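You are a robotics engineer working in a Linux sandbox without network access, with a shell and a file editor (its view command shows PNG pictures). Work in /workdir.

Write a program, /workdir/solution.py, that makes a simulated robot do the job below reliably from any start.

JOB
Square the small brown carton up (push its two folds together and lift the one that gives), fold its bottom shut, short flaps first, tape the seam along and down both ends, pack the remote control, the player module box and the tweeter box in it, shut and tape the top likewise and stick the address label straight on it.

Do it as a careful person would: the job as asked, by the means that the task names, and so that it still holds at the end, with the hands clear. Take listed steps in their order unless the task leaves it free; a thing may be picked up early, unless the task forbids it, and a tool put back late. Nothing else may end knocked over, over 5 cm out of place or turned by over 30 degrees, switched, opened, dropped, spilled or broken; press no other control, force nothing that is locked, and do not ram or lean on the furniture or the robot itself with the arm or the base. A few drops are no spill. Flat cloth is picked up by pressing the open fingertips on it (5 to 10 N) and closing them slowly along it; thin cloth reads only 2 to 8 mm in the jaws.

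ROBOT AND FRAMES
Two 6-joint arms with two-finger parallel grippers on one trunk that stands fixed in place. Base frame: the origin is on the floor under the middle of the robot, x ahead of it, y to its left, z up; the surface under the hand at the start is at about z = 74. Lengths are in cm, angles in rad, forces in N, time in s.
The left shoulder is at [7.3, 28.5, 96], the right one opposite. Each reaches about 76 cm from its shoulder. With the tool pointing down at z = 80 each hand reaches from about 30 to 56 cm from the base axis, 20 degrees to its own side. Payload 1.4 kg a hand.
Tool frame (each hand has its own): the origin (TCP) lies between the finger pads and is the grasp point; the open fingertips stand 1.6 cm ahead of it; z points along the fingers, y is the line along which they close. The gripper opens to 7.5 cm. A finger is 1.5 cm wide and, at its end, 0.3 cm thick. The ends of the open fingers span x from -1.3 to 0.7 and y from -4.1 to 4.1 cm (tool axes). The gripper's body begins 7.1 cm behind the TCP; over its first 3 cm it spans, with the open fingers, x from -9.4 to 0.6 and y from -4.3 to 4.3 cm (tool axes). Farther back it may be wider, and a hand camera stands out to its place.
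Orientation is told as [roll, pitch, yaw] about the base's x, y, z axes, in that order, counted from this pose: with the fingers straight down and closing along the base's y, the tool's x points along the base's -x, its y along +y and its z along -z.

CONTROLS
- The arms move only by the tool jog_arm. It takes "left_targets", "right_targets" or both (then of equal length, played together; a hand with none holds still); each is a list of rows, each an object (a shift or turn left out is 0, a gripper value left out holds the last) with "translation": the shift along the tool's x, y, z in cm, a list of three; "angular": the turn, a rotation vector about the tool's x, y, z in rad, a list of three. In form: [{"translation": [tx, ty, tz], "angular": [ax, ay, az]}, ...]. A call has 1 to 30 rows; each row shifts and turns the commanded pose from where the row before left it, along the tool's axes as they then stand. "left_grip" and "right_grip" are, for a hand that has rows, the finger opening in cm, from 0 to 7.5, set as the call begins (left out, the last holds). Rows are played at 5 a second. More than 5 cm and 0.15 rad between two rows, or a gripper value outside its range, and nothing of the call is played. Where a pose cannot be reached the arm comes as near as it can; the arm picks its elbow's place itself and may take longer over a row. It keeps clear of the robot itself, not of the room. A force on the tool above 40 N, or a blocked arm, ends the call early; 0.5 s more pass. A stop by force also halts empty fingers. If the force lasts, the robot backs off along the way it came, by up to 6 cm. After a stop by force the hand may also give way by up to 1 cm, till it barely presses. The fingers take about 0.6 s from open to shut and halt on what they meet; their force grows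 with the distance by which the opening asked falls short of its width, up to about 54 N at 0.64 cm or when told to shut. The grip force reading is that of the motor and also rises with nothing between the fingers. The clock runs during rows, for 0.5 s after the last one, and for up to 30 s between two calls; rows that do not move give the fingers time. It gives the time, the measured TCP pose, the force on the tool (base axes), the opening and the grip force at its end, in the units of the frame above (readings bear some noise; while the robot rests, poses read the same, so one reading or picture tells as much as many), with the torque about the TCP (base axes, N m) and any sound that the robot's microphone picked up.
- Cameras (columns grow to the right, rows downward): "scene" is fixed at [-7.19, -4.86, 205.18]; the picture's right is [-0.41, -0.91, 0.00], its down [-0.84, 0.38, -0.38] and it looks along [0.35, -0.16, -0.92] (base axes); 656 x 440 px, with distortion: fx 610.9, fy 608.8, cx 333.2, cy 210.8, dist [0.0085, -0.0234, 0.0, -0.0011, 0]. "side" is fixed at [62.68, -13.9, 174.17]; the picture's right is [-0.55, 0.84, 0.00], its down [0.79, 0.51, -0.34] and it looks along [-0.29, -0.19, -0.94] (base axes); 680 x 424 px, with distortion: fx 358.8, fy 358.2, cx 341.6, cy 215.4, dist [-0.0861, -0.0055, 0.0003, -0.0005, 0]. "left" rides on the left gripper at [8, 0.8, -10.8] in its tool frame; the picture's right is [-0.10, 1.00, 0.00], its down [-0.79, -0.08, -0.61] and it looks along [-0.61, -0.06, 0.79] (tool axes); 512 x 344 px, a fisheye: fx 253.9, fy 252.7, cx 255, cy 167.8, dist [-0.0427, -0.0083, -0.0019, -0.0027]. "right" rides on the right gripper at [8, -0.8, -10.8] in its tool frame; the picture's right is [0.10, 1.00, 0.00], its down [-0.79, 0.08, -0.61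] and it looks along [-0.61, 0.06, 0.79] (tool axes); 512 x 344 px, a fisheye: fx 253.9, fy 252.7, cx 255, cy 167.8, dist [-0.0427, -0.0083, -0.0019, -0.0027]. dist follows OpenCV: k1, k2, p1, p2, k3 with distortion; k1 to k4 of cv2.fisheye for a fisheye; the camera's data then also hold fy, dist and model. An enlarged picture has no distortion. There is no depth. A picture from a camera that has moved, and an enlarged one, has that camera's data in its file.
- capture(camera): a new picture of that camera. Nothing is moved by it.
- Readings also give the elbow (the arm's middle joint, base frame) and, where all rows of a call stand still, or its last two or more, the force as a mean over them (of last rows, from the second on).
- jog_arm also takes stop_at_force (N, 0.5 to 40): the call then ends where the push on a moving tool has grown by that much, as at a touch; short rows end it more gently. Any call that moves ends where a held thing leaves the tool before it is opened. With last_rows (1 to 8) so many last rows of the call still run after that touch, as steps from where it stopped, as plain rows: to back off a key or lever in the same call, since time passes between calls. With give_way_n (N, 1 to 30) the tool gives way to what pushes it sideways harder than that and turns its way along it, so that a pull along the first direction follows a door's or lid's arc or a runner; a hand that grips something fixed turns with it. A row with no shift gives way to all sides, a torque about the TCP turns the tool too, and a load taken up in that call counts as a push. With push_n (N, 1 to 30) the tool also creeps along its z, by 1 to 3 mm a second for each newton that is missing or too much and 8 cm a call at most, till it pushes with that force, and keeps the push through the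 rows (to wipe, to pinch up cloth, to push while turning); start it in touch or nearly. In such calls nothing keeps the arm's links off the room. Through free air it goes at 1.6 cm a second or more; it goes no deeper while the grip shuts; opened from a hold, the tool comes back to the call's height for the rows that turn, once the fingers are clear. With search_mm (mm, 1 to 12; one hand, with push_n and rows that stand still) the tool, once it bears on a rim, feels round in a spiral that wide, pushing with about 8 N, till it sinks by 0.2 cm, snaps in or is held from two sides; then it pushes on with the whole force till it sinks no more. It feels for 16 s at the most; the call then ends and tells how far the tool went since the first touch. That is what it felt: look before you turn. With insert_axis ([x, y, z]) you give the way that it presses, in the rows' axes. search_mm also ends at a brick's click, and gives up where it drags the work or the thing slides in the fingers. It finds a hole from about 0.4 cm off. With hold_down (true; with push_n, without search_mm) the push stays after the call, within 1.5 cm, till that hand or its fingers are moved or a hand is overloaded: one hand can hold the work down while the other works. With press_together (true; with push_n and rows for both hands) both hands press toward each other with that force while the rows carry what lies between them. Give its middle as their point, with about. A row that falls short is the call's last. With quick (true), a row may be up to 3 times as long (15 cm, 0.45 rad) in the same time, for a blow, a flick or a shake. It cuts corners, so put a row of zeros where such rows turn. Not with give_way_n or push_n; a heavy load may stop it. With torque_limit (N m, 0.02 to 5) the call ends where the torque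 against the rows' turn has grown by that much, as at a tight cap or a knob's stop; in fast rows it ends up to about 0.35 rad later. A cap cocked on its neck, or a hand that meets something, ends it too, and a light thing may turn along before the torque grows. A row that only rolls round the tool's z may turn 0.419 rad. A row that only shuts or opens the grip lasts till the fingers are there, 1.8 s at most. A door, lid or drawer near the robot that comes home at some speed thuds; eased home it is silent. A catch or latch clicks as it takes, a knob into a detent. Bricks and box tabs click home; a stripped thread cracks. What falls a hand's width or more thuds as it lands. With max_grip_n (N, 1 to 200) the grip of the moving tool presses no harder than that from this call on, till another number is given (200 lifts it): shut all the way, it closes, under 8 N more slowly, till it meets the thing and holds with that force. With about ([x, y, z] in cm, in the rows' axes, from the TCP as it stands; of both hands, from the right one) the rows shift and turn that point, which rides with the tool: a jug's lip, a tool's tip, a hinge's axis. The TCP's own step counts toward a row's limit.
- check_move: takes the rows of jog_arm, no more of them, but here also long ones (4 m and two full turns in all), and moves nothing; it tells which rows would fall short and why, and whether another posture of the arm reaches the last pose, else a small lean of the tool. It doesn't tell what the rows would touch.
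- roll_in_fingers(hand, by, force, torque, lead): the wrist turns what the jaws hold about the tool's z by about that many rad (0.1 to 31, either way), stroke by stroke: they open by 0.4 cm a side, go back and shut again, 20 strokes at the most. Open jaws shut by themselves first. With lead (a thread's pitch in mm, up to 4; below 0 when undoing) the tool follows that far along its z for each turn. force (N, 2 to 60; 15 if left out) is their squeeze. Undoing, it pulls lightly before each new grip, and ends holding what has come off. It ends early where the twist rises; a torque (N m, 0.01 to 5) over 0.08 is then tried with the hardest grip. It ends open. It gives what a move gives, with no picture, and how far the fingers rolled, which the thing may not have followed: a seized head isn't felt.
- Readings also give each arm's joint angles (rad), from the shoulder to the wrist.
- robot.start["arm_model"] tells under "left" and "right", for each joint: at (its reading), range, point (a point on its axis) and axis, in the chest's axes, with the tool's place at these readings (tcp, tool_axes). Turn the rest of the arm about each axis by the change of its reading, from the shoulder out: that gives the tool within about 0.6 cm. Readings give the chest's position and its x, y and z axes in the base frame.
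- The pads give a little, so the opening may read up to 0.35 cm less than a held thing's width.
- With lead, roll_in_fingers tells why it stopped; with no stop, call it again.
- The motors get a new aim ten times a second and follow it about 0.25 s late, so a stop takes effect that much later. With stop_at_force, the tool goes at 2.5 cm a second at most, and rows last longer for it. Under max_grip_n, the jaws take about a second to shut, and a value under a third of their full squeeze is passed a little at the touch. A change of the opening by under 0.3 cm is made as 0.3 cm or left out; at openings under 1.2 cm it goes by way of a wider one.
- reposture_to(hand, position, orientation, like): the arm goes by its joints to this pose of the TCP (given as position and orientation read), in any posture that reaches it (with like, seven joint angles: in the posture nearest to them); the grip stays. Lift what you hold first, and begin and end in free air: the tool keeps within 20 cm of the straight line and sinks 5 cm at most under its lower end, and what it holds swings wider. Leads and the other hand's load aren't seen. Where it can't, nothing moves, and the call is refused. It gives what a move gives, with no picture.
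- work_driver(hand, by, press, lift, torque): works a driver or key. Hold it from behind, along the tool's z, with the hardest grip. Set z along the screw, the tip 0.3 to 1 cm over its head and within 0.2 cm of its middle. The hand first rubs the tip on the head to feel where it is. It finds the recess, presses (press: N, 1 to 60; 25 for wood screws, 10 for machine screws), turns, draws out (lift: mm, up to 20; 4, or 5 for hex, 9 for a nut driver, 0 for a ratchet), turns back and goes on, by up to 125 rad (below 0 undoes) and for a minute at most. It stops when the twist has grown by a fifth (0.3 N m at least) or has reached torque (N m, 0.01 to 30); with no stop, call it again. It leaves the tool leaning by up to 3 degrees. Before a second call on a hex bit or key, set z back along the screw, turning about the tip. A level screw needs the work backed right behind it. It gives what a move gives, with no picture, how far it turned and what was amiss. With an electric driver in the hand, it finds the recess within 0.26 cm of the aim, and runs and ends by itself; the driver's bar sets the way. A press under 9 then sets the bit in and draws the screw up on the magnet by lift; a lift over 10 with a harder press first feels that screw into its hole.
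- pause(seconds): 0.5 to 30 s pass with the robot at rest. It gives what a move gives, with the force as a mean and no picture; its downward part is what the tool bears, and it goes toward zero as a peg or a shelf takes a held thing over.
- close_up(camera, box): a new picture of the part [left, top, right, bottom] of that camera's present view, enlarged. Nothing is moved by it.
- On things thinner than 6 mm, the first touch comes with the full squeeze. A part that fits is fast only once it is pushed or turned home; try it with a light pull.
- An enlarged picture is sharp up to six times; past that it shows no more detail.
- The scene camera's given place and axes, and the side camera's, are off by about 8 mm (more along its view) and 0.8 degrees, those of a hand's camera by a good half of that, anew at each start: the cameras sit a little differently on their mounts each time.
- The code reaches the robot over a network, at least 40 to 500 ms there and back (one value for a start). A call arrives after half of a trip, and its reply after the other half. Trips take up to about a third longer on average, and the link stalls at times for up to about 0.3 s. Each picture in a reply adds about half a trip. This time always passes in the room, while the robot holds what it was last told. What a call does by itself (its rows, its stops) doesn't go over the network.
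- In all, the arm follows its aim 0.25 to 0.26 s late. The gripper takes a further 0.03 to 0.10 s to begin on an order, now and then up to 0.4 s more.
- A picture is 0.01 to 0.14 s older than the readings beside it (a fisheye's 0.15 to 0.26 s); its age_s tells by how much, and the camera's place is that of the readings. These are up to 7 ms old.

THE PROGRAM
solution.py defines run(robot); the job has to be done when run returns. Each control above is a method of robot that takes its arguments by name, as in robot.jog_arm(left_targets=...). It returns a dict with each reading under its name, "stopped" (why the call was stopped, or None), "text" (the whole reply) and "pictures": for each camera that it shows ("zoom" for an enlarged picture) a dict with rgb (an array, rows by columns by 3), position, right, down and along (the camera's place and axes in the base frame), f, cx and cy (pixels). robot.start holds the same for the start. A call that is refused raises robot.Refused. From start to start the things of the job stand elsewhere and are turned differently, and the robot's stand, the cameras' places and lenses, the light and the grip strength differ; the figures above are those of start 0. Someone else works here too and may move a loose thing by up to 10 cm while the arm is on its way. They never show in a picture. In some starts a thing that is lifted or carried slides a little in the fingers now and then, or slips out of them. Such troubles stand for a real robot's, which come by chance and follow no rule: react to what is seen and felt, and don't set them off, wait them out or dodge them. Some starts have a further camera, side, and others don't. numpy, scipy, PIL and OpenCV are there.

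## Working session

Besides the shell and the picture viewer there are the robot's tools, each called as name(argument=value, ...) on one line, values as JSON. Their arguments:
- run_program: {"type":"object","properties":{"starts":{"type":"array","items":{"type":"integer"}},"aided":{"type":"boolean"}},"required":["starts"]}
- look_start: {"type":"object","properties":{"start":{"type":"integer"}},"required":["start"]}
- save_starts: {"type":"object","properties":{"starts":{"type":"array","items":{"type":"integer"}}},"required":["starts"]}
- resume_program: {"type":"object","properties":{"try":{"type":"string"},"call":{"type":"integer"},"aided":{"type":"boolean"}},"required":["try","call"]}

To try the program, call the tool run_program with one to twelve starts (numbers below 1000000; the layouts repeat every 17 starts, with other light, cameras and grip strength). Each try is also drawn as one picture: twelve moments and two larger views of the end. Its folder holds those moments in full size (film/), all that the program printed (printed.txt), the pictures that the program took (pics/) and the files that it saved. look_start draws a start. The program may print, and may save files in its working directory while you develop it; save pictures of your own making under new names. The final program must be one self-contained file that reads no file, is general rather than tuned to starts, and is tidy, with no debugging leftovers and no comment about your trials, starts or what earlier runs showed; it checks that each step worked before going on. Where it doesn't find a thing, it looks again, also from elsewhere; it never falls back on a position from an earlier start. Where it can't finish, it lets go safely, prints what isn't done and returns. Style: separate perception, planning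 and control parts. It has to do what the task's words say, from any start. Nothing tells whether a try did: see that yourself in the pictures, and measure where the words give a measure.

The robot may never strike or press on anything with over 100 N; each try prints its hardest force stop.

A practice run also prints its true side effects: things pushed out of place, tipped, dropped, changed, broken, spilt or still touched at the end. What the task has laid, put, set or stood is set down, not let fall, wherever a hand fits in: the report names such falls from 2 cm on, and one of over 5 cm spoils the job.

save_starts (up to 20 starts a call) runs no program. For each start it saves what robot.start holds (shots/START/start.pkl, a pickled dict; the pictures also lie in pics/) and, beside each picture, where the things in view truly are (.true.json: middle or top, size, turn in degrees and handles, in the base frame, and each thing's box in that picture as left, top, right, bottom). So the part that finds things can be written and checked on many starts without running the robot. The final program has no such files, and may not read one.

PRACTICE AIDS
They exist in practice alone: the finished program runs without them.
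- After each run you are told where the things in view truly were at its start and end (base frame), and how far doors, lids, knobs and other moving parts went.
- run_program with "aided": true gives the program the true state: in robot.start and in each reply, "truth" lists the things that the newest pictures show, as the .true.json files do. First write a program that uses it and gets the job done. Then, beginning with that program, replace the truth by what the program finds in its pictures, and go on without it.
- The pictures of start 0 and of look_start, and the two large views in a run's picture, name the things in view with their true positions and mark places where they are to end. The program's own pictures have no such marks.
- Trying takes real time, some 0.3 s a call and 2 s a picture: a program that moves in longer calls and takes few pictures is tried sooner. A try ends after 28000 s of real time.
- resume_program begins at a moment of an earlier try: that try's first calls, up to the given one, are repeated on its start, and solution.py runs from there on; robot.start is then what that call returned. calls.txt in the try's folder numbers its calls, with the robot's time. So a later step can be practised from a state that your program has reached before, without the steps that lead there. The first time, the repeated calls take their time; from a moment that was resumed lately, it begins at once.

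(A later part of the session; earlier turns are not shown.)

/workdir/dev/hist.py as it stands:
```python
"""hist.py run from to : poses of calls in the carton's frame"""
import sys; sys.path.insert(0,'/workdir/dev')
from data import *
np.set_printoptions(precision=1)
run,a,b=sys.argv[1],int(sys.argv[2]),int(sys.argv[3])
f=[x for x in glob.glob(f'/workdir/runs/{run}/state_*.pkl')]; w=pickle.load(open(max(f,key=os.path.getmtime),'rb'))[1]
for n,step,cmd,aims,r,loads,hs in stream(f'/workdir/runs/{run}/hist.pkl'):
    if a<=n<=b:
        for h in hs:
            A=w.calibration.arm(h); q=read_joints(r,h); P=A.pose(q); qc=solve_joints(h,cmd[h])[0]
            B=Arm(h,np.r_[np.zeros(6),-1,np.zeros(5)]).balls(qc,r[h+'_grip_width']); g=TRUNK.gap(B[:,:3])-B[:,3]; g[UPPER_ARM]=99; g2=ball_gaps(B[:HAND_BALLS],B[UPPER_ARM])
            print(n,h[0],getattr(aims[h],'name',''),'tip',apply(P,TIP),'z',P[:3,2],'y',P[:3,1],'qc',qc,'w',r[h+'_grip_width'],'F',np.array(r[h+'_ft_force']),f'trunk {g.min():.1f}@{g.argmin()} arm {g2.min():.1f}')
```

View /workdir/tmp/a.png

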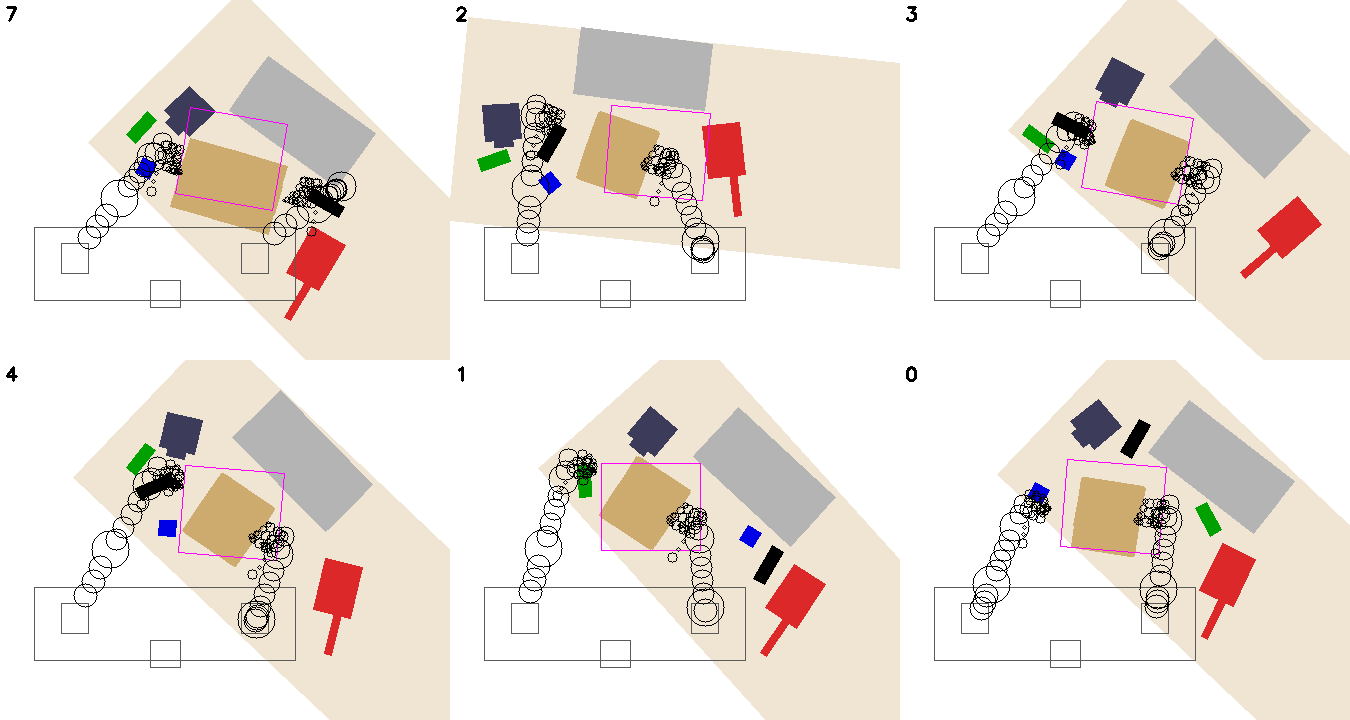

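View /workdir/runs/063_start7/film.png

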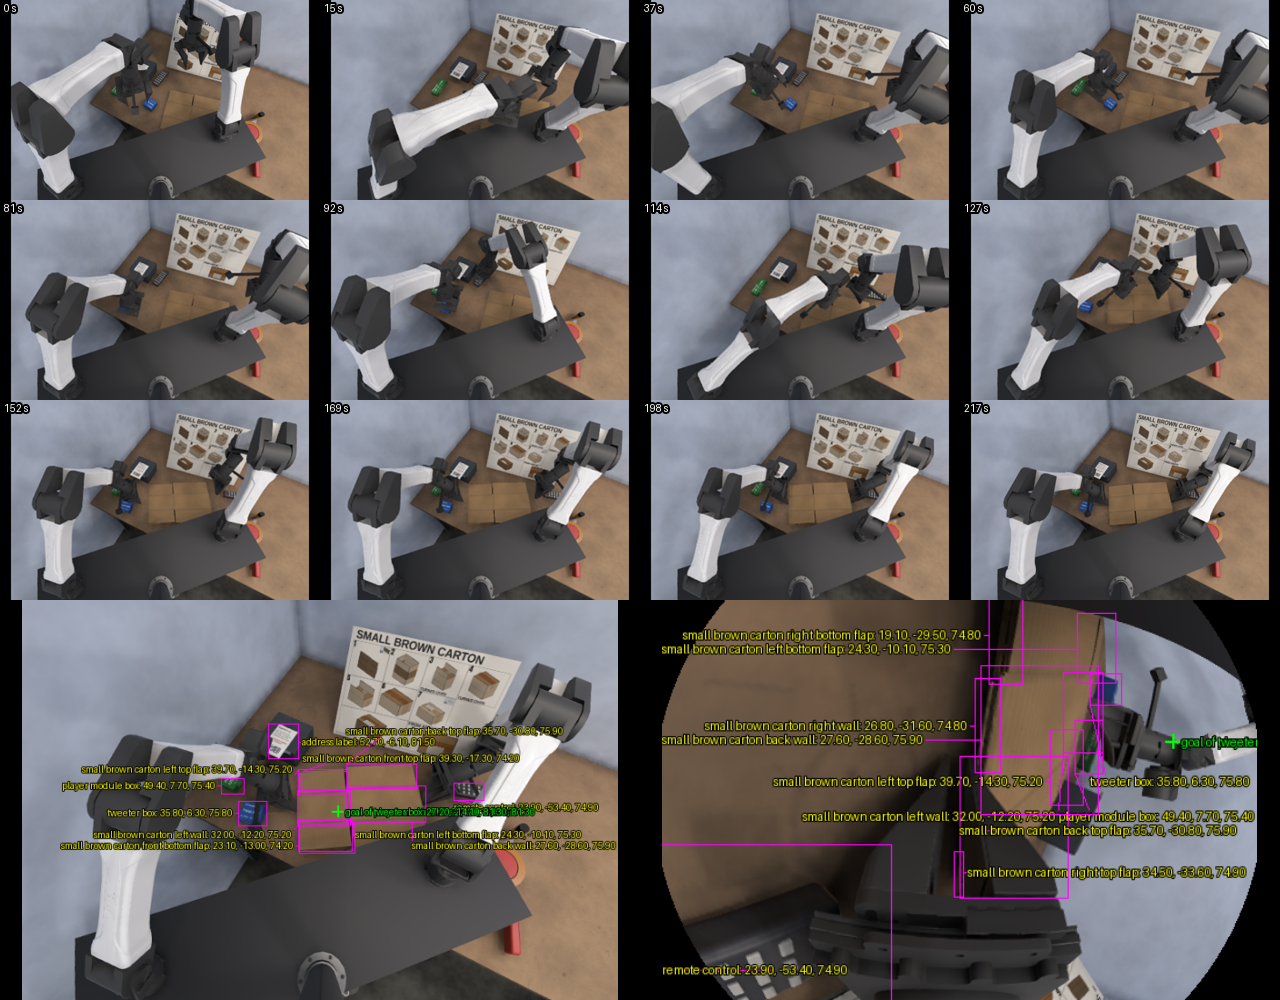

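```bash
cd /workdir; grep -h "out of reach" runs/063_start*/calls.txt | head -3 | cut -c1-400; sed -n 145,149p runs/063_start7/calls.txt | cut -c1-300; python3 dev/hist.py 063_start7 115 119 | cut -c1-200; python3 dev/hist.py 063_start2 74 77| cut -c1-200;  python3 dev/hist.py 063_start1 357 358| cut -c1-200
```

```text
145 171.6 s jog_arm
146 174.0 s jog_arm
147 174.9 s jog_arm
148 175.7 s jog_arm
149 178.1 s jog_arm
115 l lower tip [35.4 -2.9 73.9] z [-0.2 -0.5 -0.8] y [ 0.2  0.8 -0.6] qc [-0.6  0.9  1.7  0.4  0.5 -0.4] w 0.0 F [-5.2  2.6  5.8] trunk 10.0@30 arm 18.4
115 r lower tip [ 25.7 -39.9  74. ] z [-0.2  0.5 -0.8] y [-0.3  0.8  0.6] qc [-0.7  0.7  2.1  0.7 -0.3 -1.1] w 0.97 F [ 3.4 -2.   1.6] trunk 5.5@30 arm 15.0
116 l pinch tip [34.8 -4.9 74.3] z [-0.2 -0.5 -0.8] y [ 0.2  0.8 -0.6] qc [-0.7  0.9  1.6  0.3  0.7 -0.5] w 0.0 F [ 0.9 11.8  0.8] trunk 9.5@30 arm 18.7
116 r pinch tip [ 25.5 -37.6  76.4] z [-0.2  0.6 -0.8] y [-0.2  0.8  0.6] qc [-0.6  0.6  2.2  0.9 -0.5 -0.9] w 0.92 F [ -1.3 -12.1  -2. ] trunk -0.1@30 arm 14.4
117 l squeeze tip [34.8 -5.1 74.3] z [-0.2 -0.6 -0.8] y [ 0.2  0.8 -0.6] qc [-0.7  0.9  1.6  0.2  0.8 -0.5] w 0.0 F [-1.7 20.4  2.2] trunk 9.1@30 arm 18.8
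117 r squeeze tip [ 25.5 -37.5  76.5] z [-0.2  0.6 -0.8] y [-0.2  0.8  0.6] qc [-0.6  0.6  2.2  0.9 -0.7 -0.9] w 0.89 F [ -4.3 -14.1   1.2] trunk -1.1@30 arm 12.8
118 l lift tip [35.2 -5.1 74.6] z [-0.2 -0.6 -0.8] y [ 0.2  0.8 -0.6] qc [-0.6  0.9  1.6  0.3  0.6 -0.5] w 0.0 F [ 1.1 -1.  -0.2] trunk 10.0@30 arm 18.6
118 r lift tip [ 29.  -28.   85.9] z [-0.2  0.5 -0.9] y [-0.3  0.8  0.5] qc [-0.2  0.2  2.1  1.  -0.5 -0.6] w 1.0 F [ 2.1 -1.3  0.2] trunk 8.6@30 arm 8.8
119 l leave tip [36.1 -1.8 75.9] z [-0.2 -0.5 -0.8] y [ 0.2  0.8 -0.5] qc [-0.6  0.8  1.6  0.4  0.6 -0.4] w 0.0 F [ 6.5 -4.4 -4.1] trunk 10.9@30 arm 18.4
119 r leave tip [ 25.7 -40.1  82.1] z [-0.2  0.5 -0.9] y [-0.3  0.8  0.5] qc [-0.6  0.4  2.1  1.  -0.3 -1. ] w 1.0 F [ 0.5  1.2 -1.7] trunk 6.9@4 arm 14.3
75 l lower tip [42.9 11.8 74. ] z [-0.2 -0.5 -0.8] y [ 0.3  0.8 -0.6] qc [-0.2  1.   1.4  0.8  0.6  0.1] w 0.0 F [2.2 1.4 3.4] trunk 16.8@37 arm 19.8
75 r lower tip [ 30.3 -24.4  74.5] z [ 0.5  0.3 -0.8] y [0.6 0.5 0.6] qc [-0.2  0.4  2.8 -0.4 -0.4  0.8] w 0.99 F [-0.7 -0.8  2.7] trunk -0.1@30 arm 4.1
76 l pinch tip [42.2  9.7 74.2] z [-0.2 -0.6 -0.8] y [ 0.2  0.8 -0.6] qc [-0.3  1.   1.4  0.8  0.8  0. ] w 0.0 F [-4.4 12.6 -0.1] trunk 16.4@37 arm 18.7
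76 r pinch tip [ 32.1 -22.3  77.4] z [ 0.5  0.4 -0.8] y [0.6 0.5 0.6] qc [-0.   0.2  2.8 -0.4 -0.5  0.9] w 1.06 F [ -3.  -11.2  -2.1] trunk 2.8@30 arm 4.9
77 l squeeze tip [42.2  9.5 74.3] z [-0.2 -0.6 -0.8] y [ 0.2  0.8 -0.6] qc [-0.3  1.   1.4  0.8  0.9 -0. ] w 0.0 F [-0.6 18.2  0.1] trunk 15.8@30 arm 17.9
77 r squeeze tip [ 32.9 -22.   78.3] z [ 0.5  0.4 -0.7] y [0.6 0.5 0.7] qc [-0.   0.2  2.8 -0.5 -0.6  1. ] w 1.09 F [ -6.4 -18.3  -1. ] trunk 3.6@30 arm 5.0
357 l  tip [ 18.6 -27.2  84.6] z [-0.  -0.5 -0.9] y [ 0.6  0.7 -0.4] qc [-1.4  1.3  0.3  1.3  0.5 -0.8] w 0.0 F [ 0.2  2.7 -0.8] trunk -2.3@0 arm 21.2
357 r  tip [ 17.6 -53.1  97.4] z [-0.1 -0.2 -1. ] y [-0.7  0.7 -0.1] qc [-1.  -0.3  2.1  1.2  0.4 -1.6] w 0.0 F [ 1.7  0.  -1.3] trunk 11.1@18 arm 12.6
```

```bash
cd /workdir && wc -l src/*.py && cat solution.py && ls runs 2>/dev/null | tail -5; ls
```

```text
   164 src/a_geometry.py
   285 src/b_models.py
   155 src/c1_pictures.py
    98 src/c2_search.py
   192 src/c3_fit.py
    65 src/c4_eyes.py
   155 src/c5_things.py
   169 src/d1_planning.py
   424 src/d2_plans.py
   135 src/d3_places.py
   186 src/e_control.py
   203 src/f_work.py
    34 src/g1_survey.py
    78 src/g2_things.py
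   142 src/g3_carton.py
   123 src/g4_tape.py
    59 src/g5_pack.py
    56 src/h_run.py
  2723 total
import sys; sys.path.insert(0,'/workdir/dev')
from harness import *
G.abort=True; G.patience=3; G.snap=('label.peel','label.lay','label.press','label.leave')
def run(robot): go(robot,steps())
063_start1
063_start2
063_start3
063_start4
063_start7
dev
pics
runs
shots
solution.py
src
start0
tmp
```

```bash
cd /workdir && cat src/a_geometry.py src/b_models.py
```

```text
"""Square up, fold, tape, pack and label the small brown carton with two arms.

Lengths are in cm, angles in rad, forces in N. A pose is a 4x4 matrix, and most
functions take whole stacks of them. The parts of the program are

    geometry and models   shapes and sizes of the robot and of the things
    perception            finds the things in pictures and calibrates the arms
    planning              chooses places, hand postures and ways between them
    control               drives the soft arms along planned ways
    the job               the steps in their order, each with its check
"""
import time
from contextlib import suppress
from dataclasses import dataclass, field, replace
from functools import partial
from itertools import permutations, product

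import cv2
import numpy as np
from scipy import ndimage
from scipy.linalg import block_diag
from scipy.sparse.csgraph import dijkstra
from scipy.spatial.transform import Rotation

# =============================================================================
# Geometry
# =============================================================================

X, Y, Z = np.eye(3)
QUARTER = np.pi / 2


def vec(x=0., y=0., z=0.):
    return np.stack(np.broadcast_arrays(x, y, z), -1).astype(float)


def norm(v):
    return np.sqrt(np.einsum('...i,...i', v, v))


def unit(v):
    return v / (norm(v)[..., None] + 1e-12)


def wrap(angle, period=2 * np.pi):
    return (angle + period / 2) % period - period / 2


def at(point):
    """The unturned pose at a point."""
    point = np.asarray(point, float)
    pose = np.zeros(point.shape[:-1] + (4, 4)) + np.eye(4)
    pose[..., :3, 3] = point
    return pose


def shift(x=0., y=0., z=0.):
    return at(vec(x, y, z))


def turn(axis, angle):
    """A rotation about one unit axis."""
    x, y, z = axis
    cross = np.array([[0, -z, y, 0], [z, 0, -x, 0], [-y, x, 0, 0], [0, 0, 0, 0]])
    angle = np.asarray(angle, float)[..., None, None]
    return np.eye(4) + np.sin(angle) * cross + (1 - np.cos(angle)) * (cross @ cross)


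def twist(six):
    """The pose for a shift followed by a rotation vector."""
    return at(six[:3]) @ turn(unit(six[3:]), norm(six[3:]))


def rotation_vector(pose):
    return Rotation.from_matrix(pose[..., :3, :3]).as_rotvec()


def origin(pose):
    return pose[..., :3, 3]


def heading(pose):
    return np.arctan2(pose[..., 1, 0], pose[..., 0, 0])


def rotate(pose, vector):
    return np.einsum('...ij,...j->...i', pose[..., :3, :3], vector)


def apply(pose, point):
    return rotate(pose, point) + origin(pose)


def inverse(pose):
    result = at(-np.einsum('...ji,...j->...i', pose[..., :3, :3], origin(pose)))
    result[..., :3, :3] = np.swapaxes(pose[..., :3, :3], -1, -2)
    return result


def attitude(pose):
    """The rotation of a pose alone."""
    return at(-origin(pose)) @ pose


def blend(first, last, share):
    """Poses on the straight way between two."""
    share = np.asarray(share, float)
    spin = rotation_vector(inverse(first) @ last)
    return at(share[..., None] * (origin(last) - origin(first))) @ first @ turn(unit(spin), share * norm(spin))


def distance(first, last):
    """How far apart and how much turned two poses are."""
    step = inverse(first) @ last
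    return norm(origin(step)), np.arccos(np.clip(np.einsum('...ii', step) / 2 - 1, -1, 1))


def grid(*ranges):
    """All combinations of the values, as one column for each range."""
    return [column.ravel() for column in np.meshgrid(*ranges, indexing='ij')]


def span(low, high, step):
    return np.linspace(low, high, int(round(abs(high - low) / step)) + 1)


class Boxes:
    """A set of cuboids, given by the poses of their middles and their sizes."""

    def __init__(self, poses=(), sizes=()):
        self.poses = np.reshape(poses, (-1, 4, 4))
        self.sizes = np.reshape(sizes, (-1, 3)).astype(float)

    def __add__(self, other):
        return Boxes(np.concatenate([self.poses, other.poses]), np.concatenate([self.sizes, other.sizes]))

    def without(self, *numbers):
        return Boxes(np.delete(self.poses, numbers, 0), np.delete(self.sizes, numbers, 0))

    def rim_points(self):
        """Points along the upper and lower edges of the boxes."""
        steps = vec(*grid(span(-.5, .5, .25), span(-.5, .5, .5), [-.5, .5]))
        return apply(self.poses[:, None], self.sizes[:, None] * steps).reshape(-1, 3)

    def gap(self, points):
        """The distance of points from the nearest box, negative inside it."""
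        flat = np.ascontiguousarray(np.reshape(points, (-1, 3)).T, np.float32)
        nearest = np.full(flat.shape[1], 99, np.float32)
        for back, size in zip(np.float32(inverse(self.poses)), np.float32(self.sizes)):
            beyond = np.abs(back[:3, :3] @ flat + back[:3, 3:]) - size[:, None] / 2
            gap = np.sqrt((np.maximum(beyond, 0) ** 2).sum(0)) + np.minimum(beyond.max(0), 0)
            nearest = np.minimum(nearest, gap)
        return nearest.reshape(np.shape(points)[:-1])

    def hide(self, eye, points):
        """Which points lie behind a box, seen from the eye."""
        hidden = np.zeros(len(points), bool)
        for back, size in zip(inverse(self.poses), self.sizes):
            start = apply(back, eye)
            way = back[:3, :3] @ (points - eye).T + 1e-9
            near, far = (-size / 2 - start)[:, None] / way, (size / 2 - start)[:, None] / way
            enter, leave = np.minimum(near, far).max(0), np.maximum(near, far).min(0)
            hidden |= (enter < leave) & (enter < 1) & (leave > 0)
        return hidden


# =============================================================================
# Model of the robot
# =============================================================================

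LEFT, RIGHT = HANDS = 'left', 'right'
SIDE = {LEFT: -1, RIGHT: 1}
OTHER = {LEFT: RIGHT, RIGHT: LEFT}
SHOULDER = {LEFT: vec(6, 30, 96), RIGHT: vec(6, -30, 96)}
TABLE_Z = 74.

# The joints: swing, shoulder, elbow, wrist pitch, wrist yaw, roll.
JOINT_LOW = np.array([-2.583, -1.536, .035, -1.536, -1.536, -2.059])
JOINT_HIGH = np.array([2.583, 2.059, 3.054, 1.536, 1.536, 2.059])
CM_PER_RAD = 12.
JOINT_AXES = np.array([Z, Y, Y, Y, X, Z])
JOINT_STIFFNESS = np.array([8000., 8000, 8000, 1000, 1000, 1000])
# The links bend too, unseen by the motors, by this share of what the joints give.
FLEX = .18
HAND_WEIGHT, HAND_BALANCE = 6.5, vec(-3, 0, -9)
LINKS = at([[0, 0, 0], [2, 0, 0], [0, 0, 26.4], [-6, 0, 24.5], [0, 0, 7.4], [0, 0, 3.55], [4.4, 0, 13.08]])

WIDE_OPEN = 7.5
TIP = vec(-.3, 0, 1.6)
TIP_HALF = vec(.8, .3, 0)

# Balls (x, y, z, radius) that cover the arm, each in the frame of its link.
FINGER_BALLS = np.array([[-.3, .2, 1.1, .6], [-.8, .4, -.5, 1], [-.3, .6, -2.4, 1], [-2.6, .6, -2.3, 1.1],
                         [-.5, 1.2, -4.9, 1.3], [-3, 1.2, -4.7, 1.4], [-5.6, 1.2, -5.4, 1.4], [-8.1, 1.2, -6.3, 1.3]])
GRIPPER_BALLS = np.array([[x, y, -8, 1.7] for x in (-7.7, -4.4, -1) for y in (-2.9, 0, 2.9)]
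                         + [[-4.4, 0, -11.8, 3.2], [-7.8, 0, -11, 1.9], [-4.4, 0, -16.6, 3.5],
                            [2, 0, -12.4, .9], [5, 0, -12.4, .9], [8.4, 0, -12, 1.9]])
LINK_BALLS = {4: np.array([[-4.5, 0, 0, 3.4]]),
              3: np.array([[0, 0, 0, 5.]]),
              2: np.array([[-6, 0, z, 3.7] for z in (18, 13, 8, 3)] + [[-2, 0, 0, 6.5]]),
              1: np.array([[0, 0, z, 4.] for z in (19, 13, 7)])}
HAND_BALLS = 2 * len(FINGER_BALLS) + len(GRIPPER_BALLS) + 2
UPPER_ARM = slice(HAND_BALLS + 5, HAND_BALLS + 8)

TRUNK = Boxes(at([[4.1, 0, 82.5], [6, 30, 92.5], [6, -30, 92.5], [-6, 0, 125]]),
              [[24.4, 86.8, 6.4], [10, 9, 15], [10, 9, 15], [9, 10, 80]])
TABLE = Boxes(shift(40, 0, TABLE_Z - 10), [300, 300, 20])


def bearing(hand, point):
    """The direction of a point from a shoulder."""
    return np.arctan2(*(point - SHOULDER[hand])[1::-1])


def link_poses(hand, joints):
    """The poses of the six links and of the tool."""
    poses = [at(SHOULDER[hand])]
    for index, axis in enumerate(JOINT_AXES):
        poses.append(poses[-1] @ LINKS[index] @ turn(axis, joints[..., index]))
    return poses[1:] + [poses[-1] @ LINKS[6]]


def tool_pose(hand, joints):
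    return link_poses(hand, joints)[6]


def solve_joints(hand, pose):
    """The joint angles for a tool pose, and how far it is within the arm's span."""
    upper, fore, crook = 26.4, np.hypot(6, 24.5), np.arctan2(6, 24.5)
    wrist = apply(pose, vec(-4.4, 0, -16.63)) - SHOULDER[hand]
    swing = np.arctan2(wrist[..., 1], wrist[..., 0])
    axes = turn(Z, -swing) @ pose
    pitch = wrap(np.arctan2(axes[..., 0, 2], axes[..., 2, 2]) - 2.35) + 2.35
    out = norm(wrist[..., :2]) - 2 - 7.4 * np.sin(pitch)
    rise = wrist[..., 2] - 7.4 * np.cos(pitch)
    length = np.hypot(out, rise)
    bend = np.arccos(np.clip((length ** 2 - upper ** 2 - fore ** 2) / (2 * upper * fore), -1, 1))
    shoulder = np.arctan2(out, rise) - np.arctan2(fore * np.sin(bend), upper + fore * np.cos(bend))
    joints = np.stack([swing, shoulder, bend + crook, pitch - shoulder - bend - crook,
                       -np.arcsin(np.clip(axes[..., 1, 2], -1, 1)), np.arctan2(axes[..., 1, 0], axes[..., 1, 1])], -1)
    return joints, np.minimum(upper + fore - length, norm(wrist[..., :2]) - 6)


def wrench_at(pose, point, force):
    """The force and the torque (N cm) about the TCP for a force at a point of the tool."""
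    torque = np.cross(rotate(pose, point), force)
    return np.concatenate([np.broadcast_to(force, torque.shape), torque], -1)


def deflection(hand, joints, wrench):
    """How far the joints give when the tool exerts a wrench."""
    poses = np.stack(link_poses(hand, joints), -3)
    force, torque = wrench[..., None, :3], wrench[..., None, 3:]
    moments = np.cross(origin(poses[..., 6:, :, :]) - origin(poses[..., :6, :, :]), force) + torque
    return (rotate(poses[..., :6, :, :], JOINT_AXES) * moments).sum(-1) / JOINT_STIFFNESS


def place_balls(pose, balls):
    centres = balls[..., :3] @ np.swapaxes(pose[..., :3, :3], -1, -2) + origin(pose)[..., None, :]
    return np.concatenate([centres, np.broadcast_to(balls[..., 3:], centres.shape[:-1] + (1,))], -1)


class Arm:
    """An arm as it truly is. Joint angles are those that its motors read.

    Its errors are six joint offsets, its sag, and the shift and tilt of its foot.
    """
    # The readings are zeroed so that, in this posture, the joint offsets do not displace the TCP.
    ZEROED = np.array([0, .3, 1.9, np.pi - 2.2, 0, 0])

    def __init__(self, hand, errors):
        self.hand, self.errors = hand, errors
        read, true = origin(tool_pose(hand, np.array([self.ZEROED, self.ZEROED + self._offsets(self.ZEROED)])))
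        self.foot = at(read) @ twist(np.r_[errors[7:12], 0]) @ at(-true)

    def _offsets(self, joints):
        weight = wrench_at(tool_pose(self.hand, joints), HAND_BALANCE, -HAND_WEIGHT * Z)
        return self.errors[:6] + (1 + self.errors[6]) * FLEX * deflection(self.hand, joints, weight)

    def pose(self, joints):
        return self.foot @ tool_pose(self.hand, joints + self._offsets(joints))

    def solve(self, pose):
        """The joint angles for a tool pose, and the least room to a limit (negative: out of reach)."""
        joints, room = solve_joints(self.hand, inverse(self.foot) @ pose)
        joints = joints - self._offsets(joints)
        return joints, np.minimum(room, CM_PER_RAD * np.minimum(joints - JOINT_LOW, JOINT_HIGH - joints).min(-1))

    def balls(self, joints, opening, load=None):
        """Balls that cover the arm, from the fingertips to the upper arm, and then those of its load."""
        poses = link_poses(self.hand, joints + self._offsets(joints))
        finger = FINGER_BALLS + [0, opening / 2, 0, 0]
        fingers = np.stack([finger, finger * [1, -1, 1, 1]], 1).reshape(-1, 4)
        parts = [(6, fingers), (6, GRIPPER_BALLS), *LINK_BALLS.items()] + ([] if load is None else [(6, load)])
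        return np.concatenate([place_balls(self.foot @ poses[link], balls) for link, balls in parts], -2)


def ball_gaps(some, others):
    """For each of some balls, the distance to the nearest of the others."""
    a, b = np.float32(some[..., :3] - vec(30, 0, 90)), np.float32(others[..., :3] - vec(30, 0, 90))
    square = (a * a).sum(-1)[..., None] + (b * b).sum(-1)[..., None, :] - 2 * a @ np.swapaxes(b, -1, -2)
    return (np.sqrt(np.abs(square)) - np.float32(others[..., None, :, 3])).min(-1) - some[..., 3]


def posture(yaw=0., tilt=0., lean=0.):
    """Fingers down with the gripper's body toward yaw, then tilted that way and leant to its left."""
    return turn(Z, yaw) @ turn(Y, -np.asarray(tilt)) @ turn(X, lean) @ turn(Y, np.pi)


def tip_at(point, postures, tool_point=TIP):
    """Tool poses that put a point of the tool on a point."""
    return at(point) @ postures @ at(-tool_point)


def touch(point, normal, postures, tool_point=TIP):
    """Tool poses in which a fingertip just touches a surface with this outward normal."""
    lead = np.abs(rotate(inverse(postures), normal)) @ TIP_HALF
    return tip_at(point + lead[..., None] * normal, postures, tool_point)


# =============================================================================
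# Models of the things
# =============================================================================

LENGTH, WIDTH, FLAP, CARD = 20., 14., 7., .36
LONG_HINGE, SHORT_HINGE = 4.82, 4.44
LID = LONG_HINGE + CARD / 2
NEAR, RIGHT_END, FAR, LEFT_END = range(4)
END = {LEFT: LEFT_END, RIGHT: RIGHT_END}
FLAT = .035


@dataclass(frozen=True)
class Carton:
    """A tube of four walls with four flaps at either mouth.

    Its x runs to the right end wall. Upright, its first four flaps are the upper
    ones; lying, they are the near ones. A flap's angle is 0 in line with its wall.
    """
    x: float
    y: float
    yaw: float
    upright: bool = False
    shear: float = QUARTER
    flaps: tuple = (0.,) * 8

    @property
    def height(self):
        """The height of the tube's middle above the table."""
        if self.upright:
            return max(LID, LONG_HINGE + FLAP * np.cos(min(self.flaps[4::2])))
        return CARD + WIDTH / 2 * np.sin(self.shear)

    @property
    def foot(self):
        return shift(self.x, self.y, TABLE_Z) @ turn(Z, self.yaw)

    @property
    def middle(self):
        return self.foot @ shift(z=self.height)

    @property
    def top(self):
        return self.middle @ shift(z=LID)

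    def walls(self):
        """The middles of the walls: x along the wall, y inward, z toward the first mouth."""
        along, across = X * LENGTH / 2, rotate(turn(Z, self.shear), X * WIDTH / 2)
        tube = self.middle @ turn(X, 0 if self.upright else QUARTER)
        return (tube @ at([-across, along, across, -along]) @ turn(Z, [0, self.shear, np.pi, np.pi + self.shear])
                @ shift(y=-CARD / 2))

    def hinges(self):
        """The middles of the eight hinges: y inward, z along the unfolded flap."""
        walls, up = self.walls(), shift(z=[LONG_HINGE, SHORT_HINGE] * 2)
        return np.concatenate([walls @ up, walls @ turn(Y, np.pi) @ up])

    def boxes(self):
        flaps = self.hinges() @ turn(X, -np.array(self.flaps)) @ shift(z=FLAP / 2)
        return Boxes(np.concatenate([self.walls(), flaps]),
                     [[LENGTH, CARD, 2 * LONG_HINGE], [WIDTH, CARD, 2 * SHORT_HINGE]] * 2
                     + [[LENGTH - .3, CARD, FLAP], [WIDTH - .5, CARD, FLAP]] * 4)

    def placed(self, foot):
        return replace(self, x=foot[0, 3], y=foot[1, 3], yaw=heading(foot))

    def rolled(self):
        """The carton after a quarter turn that brings its near side up."""
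        order = (6, 5, 4, 7, 2, 1, 0, 3) if self.upright else range(8)
        return replace(self, upright=not self.upright, flaps=tuple(self.flaps[index] for index in order))

    def folded(self, angles):
        """The same carton with some flaps at other angles."""
        return replace(self, flaps=tuple(angles.get(index, angle) for index, angle in enumerate(self.flaps)))


# The tape gun's x runs from its handle to its roller, its z out of the red hub.
GUN, GUN_LYING = 'tape gun', shift(z=2.9)
ROLLER, ROLLER_RADIUS = vec(14.15, -5.05), 1.2
HUB, HUB_RADIUS = vec(3.7, .82, 2.25), 3.55
HANDLE_Y, HANDLE_WIDTH = -1.95, 2.2
GUN_WEIGHT, GUN_BALANCE = 4.3, vec(1.5, -.3)
GUN_BALLS = np.array([[*ROLLER[:2], z, 1.3] for z in (-1.8, 0, 1.8)] + [[11, -2.8, 0, 2.]]
                     + [[HUB[0] + 2.7 * np.cos(a), HUB[1] + 2.7 * np.sin(a), 0, 3.] for a in np.arange(8) * np.pi / 4]
                     + [[x, HANDLE_Y, 0, 1.7] for x in (-14, -11.5, -9, -6.5, -4)])

# The things to pack: their sizes, with the jaws closing along y, and their colours.
GOODS = {'remote control': (vec(12.5, 4.2, 1.9), 'grey'),
         'player module box': (vec(10.5, 4.2, 2.8), 'green'),
         'tweeter box': (vec(5.6, 5.2, 3.6), 'blue')}


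def symmetries(name):
    """The turns after which a thing can be held just as well."""
    length, width, _ = GOODS[name][0]
    return np.arange(0, 4, 1 if length < width + 1 else 2) * QUARTER


# The label's x runs from its free end onto the feeder.
LABEL, LABEL_Z = vec(10, 6.2, .04), 7.5
FEEDER, FEEDER_AHEAD = vec(11.8, 12, 7.45), 3.25

# The leaflet leans back, toward its y, from its lower edge.
LEAFLET, LEAFLET_LEAN = vec(42, .4, 29), .43


def standing(foot, size):
    """A box that stands on a pose."""
    return Boxes(foot @ shift(z=size[2] / 2), size)


def on_table(x, y, yaw):
    return shift(x, y, TABLE_Z) @ turn(Z, yaw)


def planar(pose):
    return pose[0, 3], pose[1, 3], heading(pose)


def bulk(name, foot):
    """The room that a thing takes up on the table."""
    if name == 'leaflet':
        sides = foot @ shift(y=[0, 19.3]) @ turn(X, [-LEAFLET_LEAN, .27])
        return Boxes(sides @ shift(z=LEAFLET[2] / 2), [LEAFLET + 2] * 2)
    if name == 'label':
        return standing(foot @ shift(FEEDER_AHEAD), FEEDER) + standing(foot @ shift(z=LABEL_Z), LABEL)
    if name == GUN:
        return standing(foot @ shift(6.6), vec(17.5, 12.5, 5.8)) + standing(foot @ shift(-8, HANDLE_Y), vec(15, 2.4, 4.5))
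    return standing(foot, GOODS[name][0])
```

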